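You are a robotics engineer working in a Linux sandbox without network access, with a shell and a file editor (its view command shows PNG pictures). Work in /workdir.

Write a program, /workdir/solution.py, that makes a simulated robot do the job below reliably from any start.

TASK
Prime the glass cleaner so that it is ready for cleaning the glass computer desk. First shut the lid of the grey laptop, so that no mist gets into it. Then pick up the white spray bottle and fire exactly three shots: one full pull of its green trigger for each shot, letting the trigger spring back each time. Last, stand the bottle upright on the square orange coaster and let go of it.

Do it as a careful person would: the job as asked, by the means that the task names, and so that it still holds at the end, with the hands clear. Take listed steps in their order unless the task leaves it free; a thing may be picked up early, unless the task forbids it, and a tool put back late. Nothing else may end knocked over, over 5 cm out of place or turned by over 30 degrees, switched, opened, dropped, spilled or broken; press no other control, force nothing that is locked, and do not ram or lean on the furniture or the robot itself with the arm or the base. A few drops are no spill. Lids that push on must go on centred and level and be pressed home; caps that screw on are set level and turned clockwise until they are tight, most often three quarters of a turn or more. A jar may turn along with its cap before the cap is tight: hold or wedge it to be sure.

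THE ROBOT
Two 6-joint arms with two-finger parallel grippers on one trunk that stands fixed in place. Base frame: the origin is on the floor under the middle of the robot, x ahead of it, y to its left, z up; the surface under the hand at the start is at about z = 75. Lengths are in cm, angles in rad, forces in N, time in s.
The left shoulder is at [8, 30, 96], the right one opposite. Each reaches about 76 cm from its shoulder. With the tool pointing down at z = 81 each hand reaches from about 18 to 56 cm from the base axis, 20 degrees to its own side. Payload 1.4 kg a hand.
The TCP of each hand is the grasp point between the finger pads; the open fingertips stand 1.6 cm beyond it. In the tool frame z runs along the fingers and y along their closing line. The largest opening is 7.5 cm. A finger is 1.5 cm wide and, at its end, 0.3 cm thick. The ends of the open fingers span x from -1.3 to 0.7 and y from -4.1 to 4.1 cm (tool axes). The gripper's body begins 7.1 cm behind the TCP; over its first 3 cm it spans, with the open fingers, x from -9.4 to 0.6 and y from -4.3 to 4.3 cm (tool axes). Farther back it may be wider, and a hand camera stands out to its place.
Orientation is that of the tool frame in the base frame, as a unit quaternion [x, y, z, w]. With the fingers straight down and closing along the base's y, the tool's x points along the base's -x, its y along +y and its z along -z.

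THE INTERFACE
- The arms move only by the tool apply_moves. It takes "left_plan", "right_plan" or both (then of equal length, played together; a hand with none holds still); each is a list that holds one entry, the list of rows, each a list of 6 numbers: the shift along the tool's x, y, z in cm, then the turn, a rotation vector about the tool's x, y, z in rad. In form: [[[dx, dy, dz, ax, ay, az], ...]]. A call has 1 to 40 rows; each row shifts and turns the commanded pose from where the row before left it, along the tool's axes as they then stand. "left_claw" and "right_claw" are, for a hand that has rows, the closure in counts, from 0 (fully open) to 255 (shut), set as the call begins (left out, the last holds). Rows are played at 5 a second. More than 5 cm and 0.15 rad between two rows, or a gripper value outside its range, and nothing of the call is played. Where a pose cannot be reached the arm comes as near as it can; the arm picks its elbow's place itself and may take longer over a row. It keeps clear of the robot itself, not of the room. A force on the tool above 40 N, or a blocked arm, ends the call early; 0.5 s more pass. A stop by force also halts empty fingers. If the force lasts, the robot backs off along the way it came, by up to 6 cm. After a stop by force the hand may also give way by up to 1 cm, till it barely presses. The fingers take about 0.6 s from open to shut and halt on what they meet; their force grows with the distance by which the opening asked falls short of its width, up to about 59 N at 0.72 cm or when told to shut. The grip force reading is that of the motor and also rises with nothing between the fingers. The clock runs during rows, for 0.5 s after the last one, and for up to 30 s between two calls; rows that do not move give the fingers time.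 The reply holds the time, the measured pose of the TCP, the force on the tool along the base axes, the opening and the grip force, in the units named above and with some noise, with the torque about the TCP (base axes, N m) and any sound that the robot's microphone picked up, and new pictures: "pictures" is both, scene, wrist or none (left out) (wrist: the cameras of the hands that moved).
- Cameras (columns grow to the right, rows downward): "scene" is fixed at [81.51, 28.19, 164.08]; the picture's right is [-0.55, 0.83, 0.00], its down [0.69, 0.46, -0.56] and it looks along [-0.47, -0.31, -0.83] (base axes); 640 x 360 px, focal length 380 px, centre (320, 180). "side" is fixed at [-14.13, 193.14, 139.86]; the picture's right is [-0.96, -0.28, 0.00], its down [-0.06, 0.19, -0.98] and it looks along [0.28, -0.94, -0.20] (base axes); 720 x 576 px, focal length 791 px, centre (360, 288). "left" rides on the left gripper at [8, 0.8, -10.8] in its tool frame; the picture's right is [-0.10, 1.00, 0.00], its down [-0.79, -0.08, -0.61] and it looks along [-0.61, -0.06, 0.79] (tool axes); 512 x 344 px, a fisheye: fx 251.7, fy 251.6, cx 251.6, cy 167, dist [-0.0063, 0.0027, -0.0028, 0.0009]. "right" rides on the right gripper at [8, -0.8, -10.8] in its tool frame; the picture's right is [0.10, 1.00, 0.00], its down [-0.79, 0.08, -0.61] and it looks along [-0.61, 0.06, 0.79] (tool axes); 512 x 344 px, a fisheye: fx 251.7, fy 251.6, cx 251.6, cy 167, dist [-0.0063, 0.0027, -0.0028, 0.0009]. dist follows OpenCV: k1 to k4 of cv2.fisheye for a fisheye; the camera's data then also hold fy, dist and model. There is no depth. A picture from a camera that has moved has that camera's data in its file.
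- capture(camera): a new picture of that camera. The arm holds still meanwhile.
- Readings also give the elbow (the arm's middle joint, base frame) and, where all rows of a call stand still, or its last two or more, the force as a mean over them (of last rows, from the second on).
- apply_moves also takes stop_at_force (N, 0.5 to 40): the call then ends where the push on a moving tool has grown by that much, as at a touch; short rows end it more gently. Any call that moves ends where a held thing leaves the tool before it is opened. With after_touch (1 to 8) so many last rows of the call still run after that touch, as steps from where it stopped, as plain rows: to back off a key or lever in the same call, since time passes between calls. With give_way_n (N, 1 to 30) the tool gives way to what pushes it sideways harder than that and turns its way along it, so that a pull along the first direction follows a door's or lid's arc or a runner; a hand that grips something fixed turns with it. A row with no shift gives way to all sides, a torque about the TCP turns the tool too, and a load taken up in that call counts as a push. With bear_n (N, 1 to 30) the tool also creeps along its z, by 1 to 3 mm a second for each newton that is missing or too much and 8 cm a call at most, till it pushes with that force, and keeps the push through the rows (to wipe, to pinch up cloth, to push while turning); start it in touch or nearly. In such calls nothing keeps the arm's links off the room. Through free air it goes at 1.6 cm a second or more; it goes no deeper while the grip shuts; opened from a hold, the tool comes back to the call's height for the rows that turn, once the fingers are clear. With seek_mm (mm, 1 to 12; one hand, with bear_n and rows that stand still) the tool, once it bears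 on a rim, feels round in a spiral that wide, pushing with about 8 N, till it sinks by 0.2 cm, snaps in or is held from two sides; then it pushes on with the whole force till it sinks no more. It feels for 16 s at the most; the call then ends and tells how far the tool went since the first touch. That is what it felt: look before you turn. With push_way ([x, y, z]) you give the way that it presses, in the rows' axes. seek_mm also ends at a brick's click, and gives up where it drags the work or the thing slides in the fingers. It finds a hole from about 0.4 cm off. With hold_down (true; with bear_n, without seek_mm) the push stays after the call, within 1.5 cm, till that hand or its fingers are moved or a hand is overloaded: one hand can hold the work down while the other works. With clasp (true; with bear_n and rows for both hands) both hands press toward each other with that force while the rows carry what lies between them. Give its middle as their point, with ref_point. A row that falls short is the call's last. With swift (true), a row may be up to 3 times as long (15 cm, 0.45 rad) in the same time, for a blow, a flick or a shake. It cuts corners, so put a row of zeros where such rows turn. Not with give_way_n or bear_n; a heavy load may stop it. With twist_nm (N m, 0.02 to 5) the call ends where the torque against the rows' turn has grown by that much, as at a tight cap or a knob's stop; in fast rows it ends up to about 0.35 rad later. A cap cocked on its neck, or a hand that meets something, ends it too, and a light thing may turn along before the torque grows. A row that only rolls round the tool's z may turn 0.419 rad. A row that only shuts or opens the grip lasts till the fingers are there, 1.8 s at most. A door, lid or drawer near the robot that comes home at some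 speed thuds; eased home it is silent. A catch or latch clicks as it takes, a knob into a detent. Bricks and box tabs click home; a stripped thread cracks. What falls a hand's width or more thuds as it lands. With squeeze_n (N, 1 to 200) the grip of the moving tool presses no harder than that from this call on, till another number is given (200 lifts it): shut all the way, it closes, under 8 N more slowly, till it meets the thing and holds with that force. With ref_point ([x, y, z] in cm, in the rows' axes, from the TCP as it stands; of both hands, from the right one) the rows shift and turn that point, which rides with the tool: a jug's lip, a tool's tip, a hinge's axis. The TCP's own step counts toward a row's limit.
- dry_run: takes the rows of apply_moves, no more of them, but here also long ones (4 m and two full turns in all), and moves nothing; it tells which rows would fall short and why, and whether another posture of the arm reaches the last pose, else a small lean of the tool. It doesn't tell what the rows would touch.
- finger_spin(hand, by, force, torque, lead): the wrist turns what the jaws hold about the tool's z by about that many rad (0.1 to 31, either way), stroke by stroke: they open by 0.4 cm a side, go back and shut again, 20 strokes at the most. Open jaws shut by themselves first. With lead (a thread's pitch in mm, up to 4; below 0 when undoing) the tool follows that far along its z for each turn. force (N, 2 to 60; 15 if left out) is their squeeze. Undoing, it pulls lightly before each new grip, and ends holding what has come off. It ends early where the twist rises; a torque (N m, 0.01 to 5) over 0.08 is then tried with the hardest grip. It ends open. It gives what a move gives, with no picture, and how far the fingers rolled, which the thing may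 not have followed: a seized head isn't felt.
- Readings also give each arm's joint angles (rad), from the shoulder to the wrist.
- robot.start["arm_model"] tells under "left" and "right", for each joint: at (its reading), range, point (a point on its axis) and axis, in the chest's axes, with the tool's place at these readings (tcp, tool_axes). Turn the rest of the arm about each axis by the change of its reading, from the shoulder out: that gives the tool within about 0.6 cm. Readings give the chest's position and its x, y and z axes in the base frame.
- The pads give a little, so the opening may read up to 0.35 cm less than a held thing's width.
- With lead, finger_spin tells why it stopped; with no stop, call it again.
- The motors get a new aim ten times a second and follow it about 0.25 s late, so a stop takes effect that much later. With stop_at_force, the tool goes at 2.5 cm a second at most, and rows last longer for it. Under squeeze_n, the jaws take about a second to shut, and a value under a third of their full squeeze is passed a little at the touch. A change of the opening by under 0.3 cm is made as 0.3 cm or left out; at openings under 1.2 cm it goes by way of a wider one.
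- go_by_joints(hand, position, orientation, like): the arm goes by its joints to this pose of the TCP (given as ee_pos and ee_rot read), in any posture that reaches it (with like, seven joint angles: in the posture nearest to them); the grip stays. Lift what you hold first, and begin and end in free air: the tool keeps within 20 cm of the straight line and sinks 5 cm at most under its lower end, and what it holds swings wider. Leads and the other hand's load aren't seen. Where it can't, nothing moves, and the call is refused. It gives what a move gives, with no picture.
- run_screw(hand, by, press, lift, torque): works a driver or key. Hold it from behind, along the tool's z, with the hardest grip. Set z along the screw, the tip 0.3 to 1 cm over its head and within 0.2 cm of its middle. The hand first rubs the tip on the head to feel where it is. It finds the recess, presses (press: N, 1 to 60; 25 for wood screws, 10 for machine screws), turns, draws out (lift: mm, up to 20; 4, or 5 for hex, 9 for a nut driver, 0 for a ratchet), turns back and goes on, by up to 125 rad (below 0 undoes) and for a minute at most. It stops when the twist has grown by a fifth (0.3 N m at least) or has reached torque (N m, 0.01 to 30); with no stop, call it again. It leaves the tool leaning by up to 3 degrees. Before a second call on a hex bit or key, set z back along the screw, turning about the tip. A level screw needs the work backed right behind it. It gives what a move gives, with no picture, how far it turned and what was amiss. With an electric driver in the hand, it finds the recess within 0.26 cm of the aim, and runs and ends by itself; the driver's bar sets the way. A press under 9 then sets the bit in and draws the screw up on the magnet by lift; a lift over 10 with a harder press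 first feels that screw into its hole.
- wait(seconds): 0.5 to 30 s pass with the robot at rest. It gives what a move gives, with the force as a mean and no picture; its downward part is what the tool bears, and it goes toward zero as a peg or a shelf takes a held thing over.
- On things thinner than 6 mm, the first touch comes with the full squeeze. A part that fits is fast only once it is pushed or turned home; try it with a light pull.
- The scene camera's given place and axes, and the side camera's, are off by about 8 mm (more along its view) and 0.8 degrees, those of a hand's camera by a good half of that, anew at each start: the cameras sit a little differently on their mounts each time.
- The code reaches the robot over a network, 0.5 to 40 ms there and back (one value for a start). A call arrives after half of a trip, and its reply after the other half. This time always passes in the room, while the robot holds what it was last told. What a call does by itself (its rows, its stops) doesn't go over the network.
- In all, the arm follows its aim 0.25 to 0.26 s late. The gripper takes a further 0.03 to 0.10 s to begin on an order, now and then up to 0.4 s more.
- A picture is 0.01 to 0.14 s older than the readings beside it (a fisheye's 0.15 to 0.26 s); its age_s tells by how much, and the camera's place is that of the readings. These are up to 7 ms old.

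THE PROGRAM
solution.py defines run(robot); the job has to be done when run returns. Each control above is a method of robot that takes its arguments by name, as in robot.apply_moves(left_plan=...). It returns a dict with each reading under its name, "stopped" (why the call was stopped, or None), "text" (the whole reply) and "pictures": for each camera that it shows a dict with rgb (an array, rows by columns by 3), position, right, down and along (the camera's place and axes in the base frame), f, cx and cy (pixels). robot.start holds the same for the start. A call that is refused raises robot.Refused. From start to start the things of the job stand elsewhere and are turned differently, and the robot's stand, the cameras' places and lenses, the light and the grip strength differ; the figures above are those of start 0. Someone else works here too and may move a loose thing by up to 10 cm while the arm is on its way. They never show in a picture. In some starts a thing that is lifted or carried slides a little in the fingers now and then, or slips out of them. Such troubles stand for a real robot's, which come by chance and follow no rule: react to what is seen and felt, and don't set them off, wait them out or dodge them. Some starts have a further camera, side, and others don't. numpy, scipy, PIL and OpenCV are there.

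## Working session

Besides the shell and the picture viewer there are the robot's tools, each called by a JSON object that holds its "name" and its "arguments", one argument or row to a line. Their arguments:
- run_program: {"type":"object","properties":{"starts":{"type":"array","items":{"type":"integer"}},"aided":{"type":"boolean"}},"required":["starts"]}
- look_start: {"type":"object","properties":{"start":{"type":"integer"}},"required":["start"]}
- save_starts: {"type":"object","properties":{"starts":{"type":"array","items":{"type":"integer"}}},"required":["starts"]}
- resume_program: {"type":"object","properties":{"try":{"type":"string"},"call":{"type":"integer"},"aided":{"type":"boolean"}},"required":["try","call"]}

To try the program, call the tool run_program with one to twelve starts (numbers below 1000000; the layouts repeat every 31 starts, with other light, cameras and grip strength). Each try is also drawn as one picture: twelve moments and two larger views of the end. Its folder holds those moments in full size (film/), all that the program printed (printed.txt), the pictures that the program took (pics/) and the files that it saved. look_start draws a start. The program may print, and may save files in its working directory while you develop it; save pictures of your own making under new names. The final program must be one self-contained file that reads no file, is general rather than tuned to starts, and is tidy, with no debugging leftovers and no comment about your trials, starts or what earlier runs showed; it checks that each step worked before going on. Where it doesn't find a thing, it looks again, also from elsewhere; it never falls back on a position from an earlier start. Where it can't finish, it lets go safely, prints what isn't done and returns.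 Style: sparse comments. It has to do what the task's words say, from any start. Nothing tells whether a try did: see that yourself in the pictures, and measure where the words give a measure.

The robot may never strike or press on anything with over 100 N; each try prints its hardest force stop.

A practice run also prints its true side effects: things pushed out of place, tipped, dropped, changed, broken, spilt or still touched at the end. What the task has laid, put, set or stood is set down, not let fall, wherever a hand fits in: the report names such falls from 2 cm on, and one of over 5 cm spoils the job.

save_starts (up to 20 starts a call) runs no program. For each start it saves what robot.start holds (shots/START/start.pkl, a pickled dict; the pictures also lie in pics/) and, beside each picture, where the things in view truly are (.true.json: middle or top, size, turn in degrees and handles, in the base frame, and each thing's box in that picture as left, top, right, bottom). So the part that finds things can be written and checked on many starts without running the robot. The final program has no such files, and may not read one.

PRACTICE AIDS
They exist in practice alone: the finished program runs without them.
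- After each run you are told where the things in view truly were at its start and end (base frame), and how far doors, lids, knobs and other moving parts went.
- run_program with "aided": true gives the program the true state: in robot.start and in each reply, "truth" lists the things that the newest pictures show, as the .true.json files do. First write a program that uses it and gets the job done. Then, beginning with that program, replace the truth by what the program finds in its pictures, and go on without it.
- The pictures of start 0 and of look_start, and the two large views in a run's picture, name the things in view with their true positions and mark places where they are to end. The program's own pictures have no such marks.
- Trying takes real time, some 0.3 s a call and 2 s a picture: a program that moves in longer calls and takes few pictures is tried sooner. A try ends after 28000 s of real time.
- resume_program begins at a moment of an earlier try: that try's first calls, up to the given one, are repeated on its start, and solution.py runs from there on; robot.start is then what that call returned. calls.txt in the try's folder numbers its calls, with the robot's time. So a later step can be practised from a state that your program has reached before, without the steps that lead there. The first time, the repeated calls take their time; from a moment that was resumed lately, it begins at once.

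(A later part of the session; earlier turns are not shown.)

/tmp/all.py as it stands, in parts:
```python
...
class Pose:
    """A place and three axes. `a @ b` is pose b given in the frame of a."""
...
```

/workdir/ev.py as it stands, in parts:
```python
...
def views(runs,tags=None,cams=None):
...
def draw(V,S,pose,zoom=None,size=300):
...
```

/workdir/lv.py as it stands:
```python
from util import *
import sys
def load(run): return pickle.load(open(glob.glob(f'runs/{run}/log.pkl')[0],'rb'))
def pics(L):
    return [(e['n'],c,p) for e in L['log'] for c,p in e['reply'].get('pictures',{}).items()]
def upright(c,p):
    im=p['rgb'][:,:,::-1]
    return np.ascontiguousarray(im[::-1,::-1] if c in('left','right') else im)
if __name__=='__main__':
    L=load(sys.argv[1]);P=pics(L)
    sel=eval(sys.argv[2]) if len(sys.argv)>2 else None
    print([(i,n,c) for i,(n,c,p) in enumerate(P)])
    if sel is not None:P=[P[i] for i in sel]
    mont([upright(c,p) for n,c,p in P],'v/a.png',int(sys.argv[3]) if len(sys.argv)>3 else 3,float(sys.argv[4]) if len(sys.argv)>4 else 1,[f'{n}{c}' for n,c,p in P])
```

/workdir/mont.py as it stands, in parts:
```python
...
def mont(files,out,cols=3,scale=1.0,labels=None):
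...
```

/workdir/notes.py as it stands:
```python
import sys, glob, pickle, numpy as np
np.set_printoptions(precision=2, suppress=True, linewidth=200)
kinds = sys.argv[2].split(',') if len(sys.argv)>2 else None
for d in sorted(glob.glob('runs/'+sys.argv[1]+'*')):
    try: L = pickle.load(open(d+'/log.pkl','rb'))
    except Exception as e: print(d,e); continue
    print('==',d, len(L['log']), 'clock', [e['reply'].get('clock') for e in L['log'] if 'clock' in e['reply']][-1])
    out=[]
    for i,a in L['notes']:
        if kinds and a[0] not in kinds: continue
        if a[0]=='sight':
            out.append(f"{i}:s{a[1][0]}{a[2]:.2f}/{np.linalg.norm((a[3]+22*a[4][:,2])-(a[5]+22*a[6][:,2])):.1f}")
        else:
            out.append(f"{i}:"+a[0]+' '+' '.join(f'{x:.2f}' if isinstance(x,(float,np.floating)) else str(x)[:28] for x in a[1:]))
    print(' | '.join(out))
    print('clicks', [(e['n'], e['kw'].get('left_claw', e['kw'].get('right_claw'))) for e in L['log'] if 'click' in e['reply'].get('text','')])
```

{"name": "run_program", "arguments": {
  "starts": [6,7,10,11,15,18,19,20,21,22,24,25],
  "aided": true
}}

```text
start 6: the program ran to its end; ended at 245 s after 113 calls; force stops 0; side effects: none; picture: runs/012_start6/film.png
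truly, at the start (base frame, cm): laptop lid middle [74.7, 9.7, 90.0], turned to 60.0 degrees (shut 0.0, open 115.0); spray bottle middle [48.1, -17.6, 88.5], turned -61.0 degrees; spray bottle trigger middle [46.3, -14.4, 97.5], turned to -0.0 degrees (shut 0.0, open 20.0); band coaster middle [46.0, 0.3, 75.2], turned 52.0 degrees; keyboard middle [39.0, 19.5, 66.9], turned -89.0 degrees; computer mouse middle [37.5, -10.5, 67.5], turned -70.0 degrees; keyboard tray middle [41.8, 13.0, 65.2], slid to 21.0 (shut 0.0, open 24.0); desk sign middle [63.5, 46.0, 78.1], turned -94.0 degrees; note block middle [71.0, -16.0, 77.0], turned -93.0 degrees; laptop stand middle [68.0, 9.5, 76.5], turned -90.0 degrees; laptop middle [69.0, 9.7, 78.9], turned -90.0 degrees; mobile phone middle [74.0, -18.0, 79.4], turned -75.0 degrees; monitor middle [68.0, -56.0, 96.2], turned -137.0 degrees; monitor power button middle [48.5, -71.8, 84.6], slid to -0.0 (shut 0.0, open 0.2); computer middle [81.5, 42.5, 88.1], turned 0.0 degrees
truly, at the end (base frame, cm): laptop lid middle [69.1, 9.7, 80.3], turned to -0.0 degrees (shut 0.0, open 115.0); spray bottle middle [46.0, 1.1, 88.9], turned -160.0 degrees; spray bottle trigger middle [49.4, 2.4, 97.9], turned to -0.0 degrees (shut 0.0, open 20.0); band coaster middle [46.0, 0.3, 75.2], turned 52.0 degrees; monitor middle [68.0, -56.0, 96.2], turned -137.0 degrees; monitor power button middle [48.5, -71.8, 84.6], slid to -0.0 (shut 0.0, open 0.2); glasses case middle [5.0, -58.0, 76.9], turned -90.0 degrees
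truly, parts that move: laptop lid turns from 0 (shut) to 115 (open) degrees: 60 at the start, -0 to 60 on the way, -0 at the end; spray bottle trigger turns from 0 (shut) to 20 (open) degrees: -0 at the start, -0 to 20 on the way, -0 at the end; keyboard tray slides from 0 (shut) to 240 (open) mm: 210 at the start, 210 to 210 on the way, 210 at the end; monitor power button slides from 0 (shut) to 2 (open) mm: -0 at the start, -0 to -0 on the way, -0 at the end; looper clear footswitch slides from 0 (shut) to 4 (open) mm: -0 at the start, -0 to -0 on the way, -0 at the end; computer disc tray slides from 0 (shut) to 135 (open) mm: 0 at the start, 0 to 0 on the way, 0 at the end
Done.

start 7: the program ran to its end; ended at 237 s after 107 calls; force stops 0; side effects: none; picture: runs/012_start7/film.png
truly, at the start (base frame, cm): laptop lid middle [64.7, 14.7, 90.0], turned to 60.0 degrees (shut 0.0, open 115.0); spray bottle middle [39.9, -10.6, 88.5], turned 47.0 degrees; spray bottle trigger middle [37.4, -13.3, 97.5], turned to -0.0 degrees (shut 0.0, open 20.0); band coaster middle [36.1, 4.5, 75.2], turned -156.0 degrees; keyboard middle [29.0, 24.5, 66.9], turned -89.0 degrees; laptop middle [59.0, 14.7, 78.9], turned -90.0 degrees; laptop stand middle [58.0, 14.5, 76.5], turned -90.0 degrees; keyboard tray middle [31.8, 18.0, 65.2], slid to 21.0 (shut 0.0, open 24.0); desk sign middle [53.5, 51.0, 78.1], turned -94.0 degrees; monitor middle [58.0, -51.0, 96.2], turned -137.0 degrees; note block middle [61.0, -11.0, 77.0], turned -93.0 degrees; mobile phone middle [64.0, -13.0, 79.4], turned -75.0 degrees; computer disc tray middle [71.5, 37.5, 95.3], slid to 0.0 (shut 0.0, open 13.5); computer mouse middle [27.5, -5.5, 67.5], turned -70.0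 degrees; computer middle [71.5, 47.5, 88.1], turned 0.0 degrees; computer eject button middle [76.5, 31.7, 92.8], slid to -0.0 (shut 0.0, open 0.2)
truly, at the end (base frame, cm): laptop lid middle [59.1, 14.7, 80.3], turned to -0.0 degrees (shut 0.0, open 115.0); spray bottle middle [36.2, 4.2, 88.9], turned 132.0 degrees; spray bottle trigger middle [38.7, 1.5, 97.9], turned to -0.0 degrees (shut 0.0, open 20.0); band coaster middle [36.1, 4.5, 75.2], turned -156.0 degrees; monitor middle [58.0, -51.0, 96.2], turned -137.0 degrees; monitor power button middle [38.5, -66.8, 84.6], slid to -0.0 (shut 0.0, open 0.2); desk sign middle [53.5, 51.0, 78.1], turned -94.0 degrees; headphones middle [71.5, 48.0, 104.4], turned -20.0 degrees; computer disc tray middle [71.5, 37.5, 95.3], slid to 0.0 (shut 0.0, open 13.5); keyboard middle [29.0, 24.5, 66.9], turned -89.0 degrees
truly, parts that move: laptop lid turns from 0 (shut) to 115 (open) degrees: 60 at the start, -0 to 60 on the way, -0 at the end; spray bottle trigger turns from 0 (shut) to 20 (open) degrees: -0 at the start, -0 to 20 on the way, -0 at the end; keyboard tray slides from 0 (shut) to 240 (open) mm: 210 at the start, 210 to 210 on the way, 210 at the end; computer disc tray slides from 0 (shut) to 135 (open) mm: 0 at the start, 0 to 0 on the way, 0 at the end; computer eject button slides from 0 (shut) to 2 (open) mm: -0 at the start, -0 to -0 on the way, -0 at the end; monitor power button slides from 0 (shut) to 2 (open) mm: -0 at the start, -0 to -0 on the way, -0 at the end; computer power button slides from 0 (shut) to 2 (open) mm: -0 at the start, -0 to -0 on the way, -0 at the end
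Done.

start 10: the program ran to its end; ended at 192 s after 82 calls; force stops 0; side effects: none; picture: runs/012_start10/film.png
truly, at the start (base frame, cm): laptop lid middle [74.7, 14.7, 90.0], turned to 60.0 degrees (shut 0.0, open 115.0); spray bottle middle [49.9, -8.5, 88.5], turned -99.0 degrees; spray bottle trigger middle [50.5, -4.8, 97.5], turned to -0.0 degrees (shut 0.0, open 20.0); band coaster middle [45.6, 6.3, 75.2], turned -1.0 degrees; keyboard middle [39.0, 24.5, 66.9], turned -89.0 degrees; keyboard tray middle [41.8, 18.0, 65.2], slid to 21.0 (shut 0.0, open 24.0); computer mouse middle [37.5, -5.5, 67.5], turned -70.0 degrees; desk sign middle [63.5, 51.0, 78.1], turned -94.0 degrees; laptop stand middle [68.0, 14.5, 76.5], turned -90.0 degrees; laptop middle [69.0, 14.7, 78.9], turned -90.0 degrees; monitor middle [68.0, -51.0, 96.2], turned -137.0 degrees; monitor power button middle [48.5, -66.8, 84.6], slid to -0.0 (shut 0.0, open 0.2); note block middle [71.0, -11.0, 77.0], turned -93.0 degrees; mobile phone middle [74.0, -13.0, 79.4], turned -75.0 degrees; glasses case middle [5.0, -53.0, 76.9], turned -90.0 degrees
truly, at the end (base frame, cm): laptop lid middle [69.1, 14.7, 80.3], turned to -0.0 degrees (shut 0.0, open 115.0); spray bottle middle [46.5, 6.8, 88.9], turned -142.0 degrees; spray bottle trigger middle [49.4, 9.1, 97.9], turned to -0.0 degrees (shut 0.0, open 20.0); band coaster middle [45.7, 6.4, 75.2], turned -1.0 degrees; monitor power button middle [48.5, -66.8, 84.6], slid to -0.0 (shut 0.0, open 0.2); monitor middle [68.0, -51.0, 96.2], turned -137.0 degrees; glasses case middle [5.0, -53.0, 76.9], turned -90.0 degrees
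truly, parts that move: laptop lid turns from 0 (shut) to 115 (open) degrees: 60 at the start, -0 to 60 on the way, -0 at the end; spray bottle trigger turns from 0 (shut) to 20 (open) degrees: -0 at the start, -0 to 20 on the way, -0 at the end; keyboard tray slides from 0 (shut) to 240 (open) mm: 210 at the start, 210 to 210 on the way, 210 at the end; monitor power button slides from 0 (shut) to 2 (open) mm: -0 at the start, -0 to -0 on the way, -0 at the end
Done.

start 11: the program ran to its end; ended at 182 s after 76 calls; force stops 0; side effects: none; picture: runs/012_start11/film.png
truly, at the start (base frame, cm): laptop lid middle [69.7, 9.7, 90.0], turned to 60.0 degrees (shut 0.0, open 115.0); spray bottle middle [42.4, -9.1, 88.5], turned 91.0 degrees; spray bottle trigger middle [42.4, -12.7, 97.5], turned to -0.0 degrees (shut 0.0, open 20.0); band coaster middle [39.7, 3.4, 75.2], turned 80.0 degrees; keyboard middle [34.0, 19.5, 66.9], turned -89.0 degrees; desk sign middle [58.5, 46.0, 78.1], turned -94.0 degrees; keyboard tray middle [36.8, 13.0, 65.2], slid to 21.0 (shut 0.0, open 24.0); computer mouse middle [32.5, -10.5, 67.5], turned -70.0 degrees; note block middle [66.0, -16.0, 77.0], turned -93.0 degrees; mobile phone middle [69.0, -18.0, 79.4], turned -75.0 degrees; laptop middle [64.0, 9.7, 78.9], turned -90.0 degrees; laptop stand middle [63.0, 9.5, 76.5], turned -90.0 degrees; monitor middle [63.0, -56.0, 96.2], turned -137.0 degrees; computer disc tray middle [76.5, 32.5, 95.3], slid to 0.0 (shut 0.0, open 13.5); computer middle [76.5, 42.5, 88.1], turned 0.0 degrees; headphones middle [76.5, 43.0, 104.4], turned -20.0 degrees
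truly, at the end (base frame, cm): laptop lid middle [64.1, 9.7, 80.3], turned to -0.0 degrees (shut 0.0, open 115.0); spray bottle middle [40.1, 3.1, 88.9], turned 144.0 degrees; spray bottle trigger middle [43.0, 0.9, 97.9], turned to -0.0 degrees (shut 0.0, open 20.0); band coaster middle [39.7, 3.4, 75.2], turned 80.0 degrees; monitor middle [63.0, -56.0, 96.2], turned -137.0 degrees; monitor power button middle [43.5, -71.8, 84.6], slid to -0.0 (shut 0.0, open 0.2); desk sign middle [58.5, 46.0, 78.1], turned -94.0 degrees
truly, parts that move: laptop lid turns from 0 (shut) to 115 (open) degrees: 60 at the start, -0 to 60 on the way, -0 at the end; spray bottle trigger turns from 0 (shut) to 20 (open) degrees: -0 at the start, -0 to 20 on the way, -0 at the end; keyboard tray slides from 0 (shut) to 240 (open) mm: 210 at the start, 210 to 210 on the way, 210 at the end; computer disc tray slides from 0 (shut) to 135 (open) mm: 0 at the start, 0 to 0 on the way, 0 at the end; monitor power button slides from 0 (shut) to 2 (open) mm: -0 at the start, -0 to -0 on the way, -0 at the end; computer power button slides from 0 (shut) to 2 (open) mm: -0 at the start, -0 to -0 on the way, -0 at the end; computer eject button slides from 0 (shut) to 2 (open) mm: -0 at the start, -0 to -0 on the way, -0 at the end
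Done.

start 15: the program ran to its end; ended at 199 s after 73 calls; force stops 0; side effects: none; picture: runs/012_start15/film.png
truly, at the start (base frame, cm): laptop lid middle [74.7, 14.7, 90.0], turned to 60.0 degrees (shut 0.0, open 115.0); spray bottle middle [51.7, -15.2, 88.5], turned -101.0 degrees; spray bottle trigger middle [52.4, -11.6, 97.5], turned to -0.0 degrees (shut 0.0, open 20.0); band coaster middle [46.7, 16.4, 75.2], turned 28.0 degrees; keyboard middle [39.0, 24.5, 66.9], turned -89.0 degrees; keyboard tray middle [41.8, 18.0, 65.2], slid to 21.0 (shut 0.0, open 24.0); computer mouse middle [37.5, -5.5, 67.5], turned -70.0 degrees; desk sign middle [63.5, 51.0, 78.1], turned -94.0 degrees; laptop stand middle [68.0, 14.5, 76.5], turned -90.0 degrees; laptop middle [69.0, 14.7, 78.9], turned -90.0 degrees; monitor middle [68.0, -51.0, 96.2], turned -137.0 degrees; monitor power button middle [48.5, -66.8, 84.6], slid to -0.0 (shut 0.0, open 0.2); note block middle [71.0, -11.0, 77.0], turned -93.0 degrees; mobile phone middle [74.0, -13.0, 79.4], turned -75.0 degrees; glasses case middle [5.0, -53.0, 76.9], turned -90.0 degrees
truly, at the end (base frame, cm): laptop lid middle [69.0, 14.7, 80.3], turned to -0.0 degrees (shut 0.0, open 115.0); spray bottle middle [51.7, -15.2, 88.5], turned -101.0 degrees; spray bottle trigger middle [52.4, -11.6, 97.5], turned to -0.0 degrees (shut 0.0, open 20.0); band coaster middle [46.7, 16.4, 75.2], turned 28.0 degrees; monitor power button middle [48.5, -66.8, 84.6], slid to -0.0 (shut 0.0, open 0.2); monitor middle [68.0, -51.0, 96.2], turned -137.0 degrees; glasses case middle [5.0, -53.0, 76.9], turned -90.0 degrees; keyboard middle [39.0, 24.5, 66.9], turned -89.0 degrees
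truly, parts that move: laptop lid turns from 0 (shut) to 115 (open) degrees: 60 at the start, -0 to 60 on the way, -0 at the end; spray bottle trigger turns from 0 (shut) to 20 (open) degrees: -0 at the start, -0 to -0 on the way, -0 at the end; keyboard tray slides from 0 (shut) to 240 (open) mm: 210 at the start, 210 to 210 on the way, 210 at the end; monitor power button slides from 0 (shut) to 2 (open) mm: -0 at the start, -0 to -0 on the way, -0 at the end; computer disc tray slides from 0 (shut) to 135 (open) mm: 0 at the start, 0 to 0 on the way, 0 at the end
Setback: the right arm cannot reach [ 50. -25. 102.].
Setback: the right arm cannot reach [ 50. -26. 102.].
Setback: the right arm cannot reach [ 50. -25. 102.].
Setback: the right arm cannot reach [ 50. -25. 102.].
Setback: the right arm cannot reach [ 50. -25. 102.].
Setback: the right arm cannot reach [ 50. -25. 102.].
Setback: the right arm cannot reach [ 50. -25. 102.].
Not done: 0 of 3 shots are fired; the bottle is not on the coaster.

start 18: the program ran to its end; ended at 317 s after 152 calls; force stops 0; side effects: none; picture: runs/012_start18/film.png
truly, at the start (base frame, cm): laptop lid middle [69.7, 14.7, 90.0], turned to 60.0 degrees (shut 0.0, open 115.0); spray bottle middle [39.9, -12.1, 88.5], turned -58.0 degrees; spray bottle trigger middle [37.9, -9.0, 97.5], turned to -0.0 degrees (shut 0.0, open 20.0); band coaster middle [42.0, 10.1, 75.2], turned 167.0 degrees; keyboard middle [34.0, 24.5, 66.9], turned -89.0 degrees; keyboard tray middle [36.8, 18.0, 65.2], slid to 21.0 (shut 0.0, open 24.0); desk sign middle [58.5, 51.0, 78.1], turned -94.0 degrees; laptop middle [64.0, 14.7, 78.9], turned -90.0 degrees; laptop stand middle [63.0, 14.5, 76.5], turned -90.0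 degrees; computer mouse middle [32.5, -5.5, 67.5], turned -70.0 degrees; monitor middle [63.0, -51.0, 96.2], turned -137.0 degrees; note block middle [66.0, -11.0, 77.0], turned -93.0 degrees; mobile phone middle [69.0, -13.0, 79.4], turned -75.0 degrees; computer middle [76.5, 47.5, 88.1], turned 0.0 degrees; headphones middle [76.5, 48.0, 104.4], turned -20.0 degrees
truly, at the end (base frame, cm): laptop lid middle [64.1, 14.7, 80.3], turned to -0.0 degrees (shut 0.0, open 115.0); spray bottle middle [41.9, 10.1, 88.9], turned -129.0 degrees; spray bottle trigger middle [44.2, 13.0, 97.9], turned to -0.0 degrees (shut 0.0, open 20.0); band coaster middle [42.1, 10.2, 75.2], turned 167.0 degrees; monitor middle [63.0, -51.0, 96.2], turned -137.0 degrees; monitor power button middle [43.5, -66.8, 84.6], slid to -0.0 (shut 0.0, open 0.2); desk sign middle [58.5, 51.0, 78.1], turned -94.0 degrees
truly, parts that move: laptop lid turns from 0 (shut) to 115 (open) degrees: 60 at the start, -0 to 60 on the way, -0 at the end; spray bottle trigger turns from 0 (shut) to 20 (open) degrees: -0 at the start, -0 to 20 on the way, -0 at the end; keyboard tray slides from 0 (shut) to 240 (open) mm: 210 at the start, 210 to 210 on the way, 210 at the end; looper clear footswitch slides from 0 (shut) to 4 (open) mm: -0 at the start, -0 to -0 on the way, -0 at the end; monitor power button slides from 0 (shut) to 2 (open) mm: -0 at the start, -0 to -0 on the way, -0 at the end; computer disc tray slides from 0 (shut) to 135 (open) mm: 0 at the start, 0 to 0 on the way, 0 at the end
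   # 89 [] stopped in row 2 (right hand): the arm was blocked; the commanded pose is now the measured one []
Setback: the right arm stopped early (stopped in row 2 (right hand): the arm was blocked; the commanded pose is now the measured one).
   # 111 [] stopped in row 9 (right hand): the arm was blocked; the commanded pose is now the measured one []
Setback: the right arm stopped early (stopped in row 9 (right hand): the arm was blocked; the commanded pose is now the measured one).
   # 114 [] stopped in row 4 (right hand): the arm was blocked; the commanded pose is now the measured one []
   # 144 [] stopped in row 5 (right hand): the arm was blocked; the commanded pose is now the measured one []
Done.

start 19: the program ran to its end; ended at 190 s after 81 calls; force stops 0; side effects: none; picture: runs/012_start19/film.png
truly, at the start (base frame, cm): laptop lid middle [74.7, 9.7, 90.0], turned to 60.0 degrees (shut 0.0, open 115.0); spray bottle middle [44.8, -5.9, 88.5], turned -107.0 degrees; spray bottle trigger middle [45.8, -2.4, 97.5], turned to -0.0 degrees (shut 0.0, open 20.0); band coaster middle [45.8, 13.1, 75.2], turned -113.0 degrees; keyboard middle [39.0, 19.5, 66.9], turned -89.0 degrees; keyboard tray middle [41.8, 13.0, 65.2], slid to 21.0 (shut 0.0, open 24.0); computer mouse middle [37.5, -10.5, 67.5], turned -70.0 degrees; desk sign middle [63.5, 46.0, 78.1], turned -94.0 degrees; note block middle [71.0, -16.0, 77.0], turned -93.0 degrees; laptop stand middle [68.0, 9.5, 76.5], turned -90.0 degrees; laptop middle [69.0, 9.7, 78.9], turned -90.0 degrees; mobile phone middle [74.0, -18.0, 79.4], turned -75.0 degrees; monitor middle [68.0, -56.0, 96.2], turned -137.0 degrees; computer disc tray middle [81.5, 32.5, 95.3],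 slid to 0.0 (shut 0.0, open 13.5); monitor power button middle [48.5, -71.8, 84.6], slid to -0.0 (shut 0.0, open 0.2); computer middle [81.5, 42.5, 88.1], turned 0.0 degrees
truly, at the end (base frame, cm): laptop lid middle [69.0, 9.7, 80.3], turned to -0.0 degrees (shut 0.0, open 115.0); spray bottle middle [45.7, 13.1, 88.9], turned -132.0 degrees; spray bottle trigger middle [48.2, 15.8, 97.9], turned to -0.0 degrees (shut 0.0, open 20.0); band coaster middle [45.8, 13.1, 75.2], turned -113.0 degrees; monitor middle [68.0, -56.0, 96.2], turned -137.0 degrees; glasses case middle [5.0, -58.0, 76.9], turned -90.0 degrees; monitor power button middle [48.5, -71.8, 84.6], slid to -0.0 (shut 0.0, open 0.2)
truly, parts that move: laptop lid turns from 0 (shut) to 115 (open) degrees: 60 at the start, -0 to 60 on the way, -0 at the end; spray bottle trigger turns from 0 (shut) to 20 (open) degrees: -0 at the start, -0 to 20 on the way, -0 at the end; keyboard tray slides from 0 (shut) to 240 (open) mm: 210 at the start, 210 to 210 on the way, 210 at the end; computer disc tray slides from 0 (shut) to 135 (open) mm: 0 at the start, 0 to 0 on the way, 0 at the end; monitor power button slides from 0 (shut) to 2 (open) mm: -0 at the start, -0 to -0 on the way, -0 at the end; computer power button slides from 0 (shut) to 2 (open) mm: -0 at the start, -0 to -0 on the way, -0 at the end; computer eject button slides from 0 (shut) to 2 (open) mm: -0 at the start, -0 to -0 on the way, -0 at the end
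   # 15 ['heard: thud'] None []
Done.

start 20: the program ran to its end; ended at 226 s after 105 calls; force stops 0; side effects: none; picture: runs/012_start20/film.png
truly, at the start (base frame, cm): laptop lid middle [64.7, 14.7, 90.0], turned to 60.0 degrees (shut 0.0, open 115.0); spray bottle middle [36.2, -14.8, 88.5], turned 77.0 degrees; spray bottle trigger middle [35.4, -18.4, 97.5], turned to -0.0 degrees (shut 0.0, open 20.0); band coaster middle [36.4, 12.5, 75.2], turned 65.0 degrees; keyboard middle [29.0, 24.5, 66.9], turned -89.0 degrees; laptop middle [59.0, 14.7, 78.9], turned -90.0 degrees; laptop stand middle [58.0, 14.5, 76.5], turned -90.0 degrees; desk sign middle [53.5, 51.0, 78.1], turned -94.0 degrees; keyboard tray middle [31.8, 18.0, 65.2], slid to 21.0 (shut 0.0, open 24.0); monitor middle [58.0, -51.0, 96.2], turned -137.0 degrees; note block middle [61.0, -11.0, 77.0], turned -93.0 degrees; mobile phone middle [64.0, -13.0, 79.4], turned -75.0 degrees; computer disc tray middle [71.5, 37.5, 95.3], slid to 0.0 (shut 0.0, open 13.5); computer mouse middle [27.5, -5.5, 67.5], turned -70.0 degrees; computer middle [71.5, 47.5, 88.1], turned 0.0 degrees; computer eject button middle [76.5, 31.7, 92.8], slid to -0.0 (shut 0.0, open 0.2)
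truly, at the end (base frame, cm): laptop lid middle [59.1, 14.7, 80.3], turned to -0.0 degrees (shut 0.0, open 115.0); spray bottle middle [36.7, 12.7, 88.9], turned 169.0 degrees; spray bottle trigger middle [40.3, 12.0, 97.9], turned to -0.0 degrees (shut 0.0, open 20.0); band coaster middle [36.4, 12.5, 75.2], turned 65.0 degrees; monitor middle [58.0, -51.0, 96.2], turned -137.0 degrees; monitor power button middle [38.5, -66.8, 84.6], slid to -0.0 (shut 0.0, open 0.2); desk sign middle [53.5, 51.0, 78.1], turned -94.0 degrees; headphones middle [71.5, 48.0, 104.4], turned -20.0 degrees; computer disc tray middle [71.5, 37.5, 95.3], slid to 0.0 (shut 0.0, open 13.5); keyboard middle [29.0, 24.5, 66.9], turned -89.0 degrees
truly, parts that move: laptop lid turns from 0 (shut) to 115 (open) degrees: 60 at the start, -0 to 60 on the way, -0 at the end; spray bottle trigger turns from 0 (shut) to 20 (open) degrees: -0 at the start, -0 to 20 on the way, -0 at the end; keyboard tray slides from 0 (shut) to 240 (open) mm: 210 at the start, 210 to 210 on the way, 210 at the end; computer disc tray slides from 0 (shut) to 135 (open) mm: 0 at the start, 0 to 0 on the way, 0 at the end; computer eject button slides from 0 (shut) to 2 (open) mm: -0 at the start, -0 to -0 on the way, -0 at the end; monitor power button slides from 0 (shut) to 2 (open) mm: -0 at the start, -0 to -0 on the way, -0 at the end; computer power button slides from 0 (shut) to 2 (open) mm: -0 at the start, -0 to -0 on the way, -0 at the end
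   # 41 [] stopped in row 6 (left hand): the held thing left the tool; the commanded pose is now the measured one []
Setback: the left arm stopped early (stopped in row 6 (left hand): the held thing left the tool; the commanded pose is now the measured one).
Done.

start 21: the program ran to its end; ended at 173 s after 79 calls; force stops 0; side effects: none; picture: runs/012_start21/film.png
truly, at the start (base frame, cm): laptop lid middle [69.7, 14.7, 90.0], turned to 60.0 degrees (shut 0.0, open 115.0); spray bottle middle [39.9, -0.6, 88.5], turned 155.0 degrees; spray bottle trigger middle [43.3, -2.1, 97.5], turned to -0.0 degrees (shut 0.0, open 20.0); band coaster middle [40.1, 10.6, 75.2], turned 164.0 degrees; keyboard middle [34.0, 24.5, 66.9], turned -89.0 degrees; keyboard tray middle [36.8, 18.0, 65.2], slid to 21.0 (shut 0.0, open 24.0); desk sign middle [58.5, 51.0, 78.1], turned -94.0 degrees; laptop middle [64.0, 14.7, 78.9], turned -90.0 degrees; laptop stand middle [63.0, 14.5, 76.5], turned -90.0 degrees; monitor middle [63.0, -51.0, 96.2], turned -137.0 degrees; computer mouse middle [32.5, -5.5, 67.5], turned -70.0 degrees; note block middle [66.0, -11.0, 77.0], turned -93.0 degrees; mobile phone middle [69.0, -13.0, 79.4], turned -75.0 degrees; monitor power button middle [43.5, -66.8, 84.6], slid to -0.0 (shut 0.0, open 0.2); computer disc tray middle [76.5, 37.5, 95.3], slid to 0.0 (shut 0.0, open 13.5); computer middle [76.5, 47.5, 88.1], turned 0.0 degrees
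truly, at the end (base frame, cm): laptop lid middle [64.1, 14.7, 80.3], turned to -0.0 degrees (shut 0.0, open 115.0); spray bottle middle [39.5, 10.5, 88.9], turned 160.0 degrees; spray bottle trigger middle [42.9, 9.2, 97.9], turned to -0.0 degrees (shut 0.0, open 20.0); band coaster middle [40.1, 10.6, 75.2], turned 164.0 degrees; monitor middle [63.0, -51.0, 96.2], turned -137.0 degrees; monitor power button middle [43.5, -66.8, 84.6], slid to -0.0 (shut 0.0, open 0.2); desk sign middle [58.5, 51.0, 78.1], turned -94.0 degrees; keyboard middle [34.0, 24.5, 66.9], turned -89.0 degrees
truly, parts that move: laptop lid turns from 0 (shut) to 115 (open) degrees: 60 at the start, -0 to 60 on the way, -0 at the end; spray bottle trigger turns from 0 (shut) to 20 (open) degrees: -0 at the start, -0 to 20 on the way, -0 at the end; keyboard tray slides from 0 (shut) to 240 (open) mm: 210 at the start, 210 to 210 on the way, 210 at the end; monitor power button slides from 0 (shut) to 2 (open) mm: -0 at the start, -0 to -0 on the way, -0 at the end; computer disc tray slides from 0 (shut) to 135 (open) mm: 0 at the start, 0 to 0 on the way, 0 at the end; computer power button slides from 0 (shut) to 2 (open) mm: -0 at the start, -0 to -0 on the way, -0 at the end; computer eject button slides from 0 (shut) to 2 (open) mm: -0 at the start, -0 to -0 on the way, -0 at the end
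Done.

start 22: the program ran to its end; ended at 236 s after 94 calls; force stops 0; side effects: none; picture: runs/012_start22/film.png
truly, at the start (base frame, cm): laptop lid middle [69.7, 14.7, 90.0], turned to 60.0 degrees (shut 0.0, open 115.0); spray bottle middle [45.2, -14.3, 88.5], turned 129.0 degrees; spray bottle trigger middle [47.5, -17.1, 97.5], turned to -0.0 degrees (shut 0.0, open 20.0); band coaster middle [41.8, 9.7, 75.2], turned -142.0 degrees; keyboard middle [34.0, 24.5, 66.9], turned -89.0 degrees; keyboard tray middle [36.8, 18.0, 65.2], slid to 21.0 (shut 0.0, open 24.0); desk sign middle [58.5, 51.0, 78.1], turned -94.0 degrees; laptop middle [64.0, 14.7, 78.9], turned -90.0 degrees; laptop stand middle [63.0, 14.5, 76.5], turned -90.0 degrees; monitor middle [63.0, -51.0, 96.2], turned -137.0 degrees; computer mouse middle [32.5, -5.5, 67.5], turned -70.0 degrees; note block middle [66.0, -11.0, 77.0], turned -93.0 degrees; mobile phone middle [69.0, -13.0, 79.4], turned -75.0 degrees; computer disc tray middle [76.5, 37.5, 95.3], slid to 0.0 (shut 0.0, open 13.5); computer middle [76.5, 47.5, 88.1], turned 0.0 degrees; headphones middle [76.5, 48.0, 104.4], turned -20.0 degrees
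truly, at the end (base frame, cm): laptop lid middle [66.9, 14.4, 80.3], turned to -0.0 degrees (shut 0.0, open 115.0); spray bottle middle [41.9, 10.2, 88.9], turned 160.0 degrees; spray bottle trigger middle [45.4, 8.9, 97.9], turned to -0.0 degrees (shut 0.0, open 20.0); band coaster middle [41.8, 9.7, 75.2], turned -142.0 degrees; monitor middle [63.0, -51.0, 96.2], turned -137.0 degrees; monitor power button middle [43.5, -66.8, 84.6], slid to -0.0 (shut 0.0, open 0.2); desk sign middle [58.5, 51.0, 78.1], turned -94.0 degrees
truly, parts that move: laptop lid turns from 0 (shut) to 115 (open) degrees: 60 at the start, -0 to 60 on the way, -0 at the end; spray bottle trigger turns from 0 (shut) to 20 (open) degrees: -0 at the start, -0 to 20 on the way, -0 at the end; keyboard tray slides from 0 (shut) to 240 (open) mm: 210 at the start, 210 to 210 on the way, 210 at the end; computer disc tray slides from 0 (shut) to 135 (open) mm: 0 at the start, 0 to 0 on the way, 0 at the end; monitor power button slides from 0 (shut) to 2 (open) mm: -0 at the start, -0 to -0 on the way, -0 at the end
Done.

start 24: the program ran to its end; ended at 116 s after 57 calls; force stops 0; side effects: none; picture: runs/012_start24/film.png
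truly, at the start (base frame, cm): laptop lid middle [64.7, 14.7, 90.0], turned to 60.0 degrees (shut 0.0, open 115.0); spray bottle middle [34.4, -9.9, 88.5], turned -174.0 degrees; spray bottle trigger middle [38.1, -9.5, 97.5], turned to -0.0 degrees (shut 0.0, open 20.0); band coaster middle [35.2, 4.4, 75.2], turned -141.0 degrees; keyboard middle [29.0, 24.5, 66.9], turned -89.0 degrees; laptop middle [59.0, 14.7, 78.9], turned -90.0 degrees; laptop stand middle [58.0, 14.5, 76.5], turned -90.0 degrees; keyboard tray middle [31.8, 18.0, 65.2], slid to 21.0 (shut 0.0, open 24.0); desk sign middle [53.5, 51.0, 78.1], turned -94.0 degrees; monitor middle [58.0, -51.0, 96.2], turned -137.0 degrees; note block middle [61.0, -11.0, 77.0], turned -93.0 degrees; mobile phone middle [64.0, -13.0, 79.4], turned -75.0 degrees; computer mouse middle [27.5, -5.5, 67.5], turned -70.0 degrees; computer middle [71.5, 47.5, 88.1], turned 0.0 degrees; headphones middle [71.5, 48.0, 104.4], turned -20.0 degrees
truly, at the end (base frame, cm): laptop lid middle [59.1, 14.7, 80.3], turned to -0.0 degrees (shut 0.0, open 115.0); spray bottle middle [34.4, -9.9, 88.5], turned -174.0 degrees; spray bottle trigger middle [38.1, -9.5, 97.5], turned to -0.0 degrees (shut 0.0, open 20.0); band coaster middle [35.2, 4.4, 75.2], turned -141.0 degrees; desk sign middle [53.5, 51.0, 78.1], turned -94.0 degrees; headphones middle [71.5, 48.0, 104.4], turned -20.0 degrees; computer mouse middle [27.5, -5.5, 67.5], turned -70.0 degrees; computer disc tray middle [71.5, 37.5, 95.3], slid to 0.0 (shut 0.0, open 13.5); keyboard middle [29.0, 24.5, 66.9], turned -89.0 degrees
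truly, parts that move: laptop lid turns from 0 (shut) to 115 (open) degrees: 60 at the start, -0 to 60 on the way, -0 at the end; spray bottle trigger turns from 0 (shut) to 20 (open) degrees: -0 at the start, -0 to -0 on the way, -0 at the end; keyboard tray slides from 0 (shut) to 240 (open) mm: 210 at the start, 210 to 210 on the way, 210 at the end; looper clear footswitch slides from 0 (shut) to 4 (open) mm: -0 at the start, -0 to -0 on the way, -0 at the end; monitor power button slides from 0 (shut) to 2 (open) mm: -0 at the start, -0 to -0 on the way, -0 at the end; computer disc tray slides from 0 (shut) to 135 (open) mm: 0 at the start, 0 to 0 on the way, 0 at the end; computer power button slides from 0 (shut) to 2 (open) mm: -0 at the start, -0 to -0 on the way, -0 at the end
Setback: the bottle is not where it was.
Setback: the bottle is not where it was.
Setback: the bottle is not where it was.
Setback: the bottle is not where it was.
Setback: the bottle is not where it was.
Setback: the bottle is not where it was.
Setback: the bottle is not where it was.
Not done: 0 of 3 shots are fired; the bottle is not on the coaster.

start 25: the program ran to its end; ended at 239 s after 107 calls; force stops 0; side effects: none; picture: runs/012_start25/film.png
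truly, at the start (base frame, cm): laptop lid middle [69.7, 14.7, 90.0], turned to 60.0 degrees (shut 0.0, open 115.0); spray bottle middle [47.1, -10.0, 88.5], turned -60.0 degrees; spray bottle trigger middle [45.2, -6.8, 97.5], turned to -0.0 degrees (shut 0.0, open 20.0); band coaster middle [40.1, 17.8, 75.2], turned -101.0 degrees; keyboard middle [34.0, 24.5, 66.9], turned -89.0 degrees; keyboard tray middle [36.8, 18.0, 65.2], slid to 21.0 (shut 0.0, open 24.0); laptop middle [64.0, 14.7, 78.9], turned -90.0 degrees; laptop stand middle [63.0, 14.5, 76.5], turned -90.0 degrees; desk sign middle [58.5, 51.0, 78.1], turned -94.0 degrees; monitor middle [63.0, -51.0, 96.2], turned -137.0 degrees; computer mouse middle [32.5, -5.5, 67.5], turned -70.0 degrees; note block middle [66.0, -11.0, 77.0], turned -93.0 degrees; mobile phone middle [69.0, -13.0, 79.4], turned -75.0 degrees; monitor power button middle [43.5, -66.8, 84.6], slid to -0.0 (shut 0.0, open 0.2); computer disc tray middle [76.5, 37.5, 95.3], slid to 0.0 (shut 0.0, open 13.5); computer middle [76.5, 47.5, 88.1], turned 0.0 degrees
truly, at the end (base frame, cm): laptop lid middle [64.0, 14.7, 80.3], turned to -0.0 degrees (shut 0.0, open 115.0); spray bottle middle [40.1, 18.8, 88.9], turned -121.0 degrees; spray bottle trigger middle [42.0, 22.0, 97.9], turned to -0.0 degrees (shut 0.0, open 20.0); band coaster middle [40.1, 17.8, 75.2], turned -101.0 degrees; monitor middle [63.0, -51.0, 96.2], turned -137.0 degrees; monitor power button middle [43.5, -66.8, 84.6], slid to -0.0 (shut 0.0, open 0.2); desk sign middle [58.5, 51.0, 78.1], turned -94.0 degrees
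truly, parts that move: laptop lid turns from 0 (shut) to 115 (open) degrees: 60 at the start, -0 to 60 on the way, -0 at the end; spray bottle trigger turns from 0 (shut) to 20 (open) degrees: -0 at the start, -0 to 20 on the way, -0 at the end; keyboard tray slides from 0 (shut) to 240 (open) mm: 210 at the start, 210 to 210 on the way, 210 at the end; monitor power button slides from 0 (shut) to 2 (open) mm: -0 at the start, -0 to -0 on the way, -0 at the end; computer disc tray slides from 0 (shut) to 135 (open) mm: 0 at the start, 0 to 0 on the way, 0 at the end
Done.
```

```bash
cd /workdir && python notes.py 012_start24 && python notes.py 012_start15 | cut -c1-700 && python notes.py 012_start22 | cut -c1-600 && python notes.py 012_start18 && python notes.py 012 lid,down | grep -v clicks | paste - - | cut -c1-200
```

```text
== runs/012_start24 57 clock 116.1
8:find open laptop 0.71 | 16:lid [-17.13  -0.26   2.35] | 23:find bottle standing on the desk 0.81 | 24:find coaster 0.89 | 26:sr0.28/3.5 | 27:sr0.28/3.5 | 28:find bottle standing on the desk 0.81 | 29:find coaster 0.86 | 31:sr0.26/3.5 | 32:sr0.26/3.6 | 33:find bottle standing on the desk 0.82 | 34:find coaster 0.86 | 36:sr0.28/3.5 | 37:sr0.27/3.5 | 38:find bottle standing on the desk 0.81 | 39:find coaster 0.85 | 41:sr0.28/3.5 | 42:sr0.28/3.5 | 43:find bottle standing on the desk 0.81 | 44:find coaster 0.86 | 46:sr0.28/3.5 | 47:sr0.28/3.5 | 48:find bottle standing on the desk 0.81 | 49:find coaster 0.86 | 51:sr0.28/3.6 | 52:sr0.28/3.6 | 53:find bottle standing on the desk 0.81 | 54:find coaster 0.86 | 56:sr0.26/3.5 | 57:sr0.27/3.7
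clicks []
== runs/012_start15 73 clock 199.1
8:find open laptop 0.27 | 10:find open laptop 0.76 | 18:lid [-17.22  -0.23   3.35] | 25:find bottle standing on the desk 0.79 | 26:find coaster 0.96 | 28:sr0.62/1.0 | 32:find bottle standing on the desk 0.79 | 33:find coaster 0.96 | 35:sr0.61/1.1 | 39:find bottle standing on the desk 0.79 | 40:find coaster 0.96 | 42:sr0.60/0.9 | 46:find bottle standing on the desk 0.80 | 47:find coaster 0.96 | 49:sr0.60/1.2 | 53:find bottle standing on the desk 0.79 | 54:find coaster 0.96 | 56:sr0.60/1.2 | 60:find bottle standing on the desk 0.79 | 61:find coaster 0.96 | 63:sr0.61/1.1 | 67:find bottle standing on the desk 0.79 | 68:find coaster 0.96 | 70:sr0.58/1.2
clicks []
== runs/012_start22 94 clock 235.8
8:find open laptop 0.66 | 16:lid [-18.08  -0.37  -0.81] | 27:lid [-15.04  -0.16   1.24] | 34:find bottle standing on the desk 0.68 | 35:find coaster 0.96 | 37:sl0.58/4.7 | 39:sl0.59/0.6 | 41:sl0.59/0.5 | 44:sl0.58/0.4 | 46:sl0.53/0.4 | 50:sl0.50/0.2 | 50:slid [-0.08 -0.07  0.12] | 53:sl0.53/0.3 | 53:slid [ 0.12 -0.07 -0.23] | 55:sr0.56/2.3 | 58:sr0.54/0.3 | 64:sr0.47/0.4 | 66:sr0.50/0.0 | 69:sr0.41/0.0 | 69:pinch [-0.03 -0.24 -0.1 ] | 70:gap 4.79 | 72:sr0.40/0.2 | 72:pinch [ 0.16 -0.09 -0.17] | 73:gap 4.69 | 75:sr0.40/0.1 | 75:pinch [ 0.2  -0.1  -0.22] | 76:gap 4.64 | 80:miss 0.71 0.95 [ 4.21 
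clicks [(70, 255), (73, 255), (76, 255)]
== runs/012_start18 152 clock 316.6
8:find open laptop 0.58 | 16:lid [-17.7   -0.22   1.6 ] | 23:find bottle standing on the desk 0.83 | 24:find coaster 0.98 | 24:turn 0.35 left [ 39.4 -10.   75. ] 1.40 | 26:sl0.70/2.5 | 28:sl0.60/0.7 | 31:sl0.56/0.3 | 33:sl0.57/0.3 | 35:sl0.56/0.2 | 39:sl0.55/0.1 | 39:slid [-0.06  0.04 -0.05] | 41:sl0.44/0.0 | 41:slid [-0.02  0.01 -0.01] | 43:down 0.45 | 47:find bottle standing on the desk 0.80 | 48:find coaster 0.98 | 50:sr0.48/3.3 | 52:sr0.58/1.1 | 54:sr0.60/0.4 | 57:sr0.63/0.3 | 59:sr0.62/0.0 | 62:sr0.62/0.1 | 62:slid [-0.01 -0.06 -0.04] | 65:sr0.45/0.7 | 65:slid [ 0.7   0.18 -0.21] | 67:sl0.36/2.6 | 69:sl0.38/0.4 | 71:sl0.41/0.2 | 73:sl0.45/0.3 | 75:sl0.39/0.1 | 75:pinch [0.02 0.21 0.11] | 76:gap 4.91 | 78:sl0.37/0.2 | 78:pinch [0.14 0.05 0.19] | 79:gap 4.85 | 81:sl0.38/0.0 | 81:pinch [0.16 0.1  0.16] | 82:gap 4.81 | 86:miss 0.53 0.98 [ 1.54 22.57 -0.  ] 0.86 | 86:find bottle and the coaster toget 1.05 | 93:down 1.16 | 97:find bottle standing on the desk 0.81 | 98:find coaster 0.95 | 100:sr0.49/4.0 | 102:sr0.57/0.7 | 104:sr0.65/0.4 | 108:sr0.57/0.3 | 110:sr0.60/0.3 | 117:down 0.27 | 121:find bottle standing on the desk 0.77 | 122:find coaster 0.94 | 124:sr0.48/4.3 | 126:sr0.59/0.8 | 129:sr0.57/0.4 | 132:sr0.57/0.2 | 134:sr0.59/0.1 | 138:sr0.59/0.2 | 138:slid [ 0.11 -0.14 -0.06] | 140:miss 0.75 0.98 [-0.3  2.5 -0. ] 0.66 | 140:find bottle and the coaster toget 1.51 | 142:sr0.57/0.1 | 142:slid [0.03 0.11 0.03] | 143:miss 0.81 0.95 [ 0.3   0.22 -0.  ] 0.88 | 143:find bottle and the coaster toget 1.58 | 147:down -0.18 | 151:miss 0.85 0.95 [ 0.24  0.13 -0.  ] 0.23 | 151:find bottle and the coaster toget 1.58
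clicks [(76, 255), (79, 255), (82, 255)]
== runs/012_start10 82 clock 192.4	18:lid [-17.87  -0.08   1.81] | 77:down 1.26
== runs/012_start11 76 clock 182.4	16:lid [-17.99  -0.28   1.78] | 71:down -0.04
== runs/012_start15 73 clock 199.1	18:lid [-17.22  -0.23   3.35]
== runs/012_start18 152 clock 316.6	16:lid [-17.7   -0.22   1.6 ] | 43:down 0.45 | 93:down 1.16 | 117:down 0.27 | 147:down -0.18
== runs/012_start19 81 clock 190.2	16:lid [-17.7   -0.24   2.12] | 76:down 0.27
== runs/012_start20 105 clock 225.7	16:lid [-17.48  -0.32   2.63] | 100:down 0.18
== runs/012_start21 79 clock 172.8	16:lid [-17.82  -0.17   2.24] | 74:down -0.30
== runs/012_start22 94 clock 235.8	16:lid [-18.08  -0.37  -0.81] | 27:lid [-15.04  -0.16   1.24] | 89:down -0.23
== runs/012_start24 57 clock 116.1	16:lid [-17.13  -0.26   2.35]
== runs/012_start25 107 clock 238.8	16:lid [-17.37  -0.3    1.16] | 46:down 0.57 | 102:down 0.88
== runs/012_start6 113 clock 244.7	16:lid [-17.85  -0.22   1.37] | 45:down 0.07 | 108:down -0.13
== runs/012_start7 107 clock 236.8	16:lid [-17.67  -0.17   2.17] | 43:down 0.27 | 102:down 0.30
```

```bash
cd /workdir && cat > sv.py <<'EOF'
from ev import *
ims=[];lab=[]
for spec in sys.argv[1:-2]:
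    run,ns=spec.split(':');ns=eval(ns+',')
    L=load(run);N={i:a for i,a in L['notes'] if a[0]=='sight'}
    for r,n,tag,c,V,T in views([run]):
        if n in ns:
            a=N.get(n);ims.append(draw(V,B,Pose(a[3],a[4]) if a else None));lab.append(f'{run[9:]} {n} {a[2] if a else 0:.2f}')
ims=[cv2.resize(i,(512,344)) for i in ims]
mont(ims,'v/a.png',int(sys.argv[-2]),float(sys.argv[-1]),lab)
EOF
python sv.py 012_start24:22,23,24,25,26,27,28,29,30,31 3 0.8
```

```text
(no output)
```

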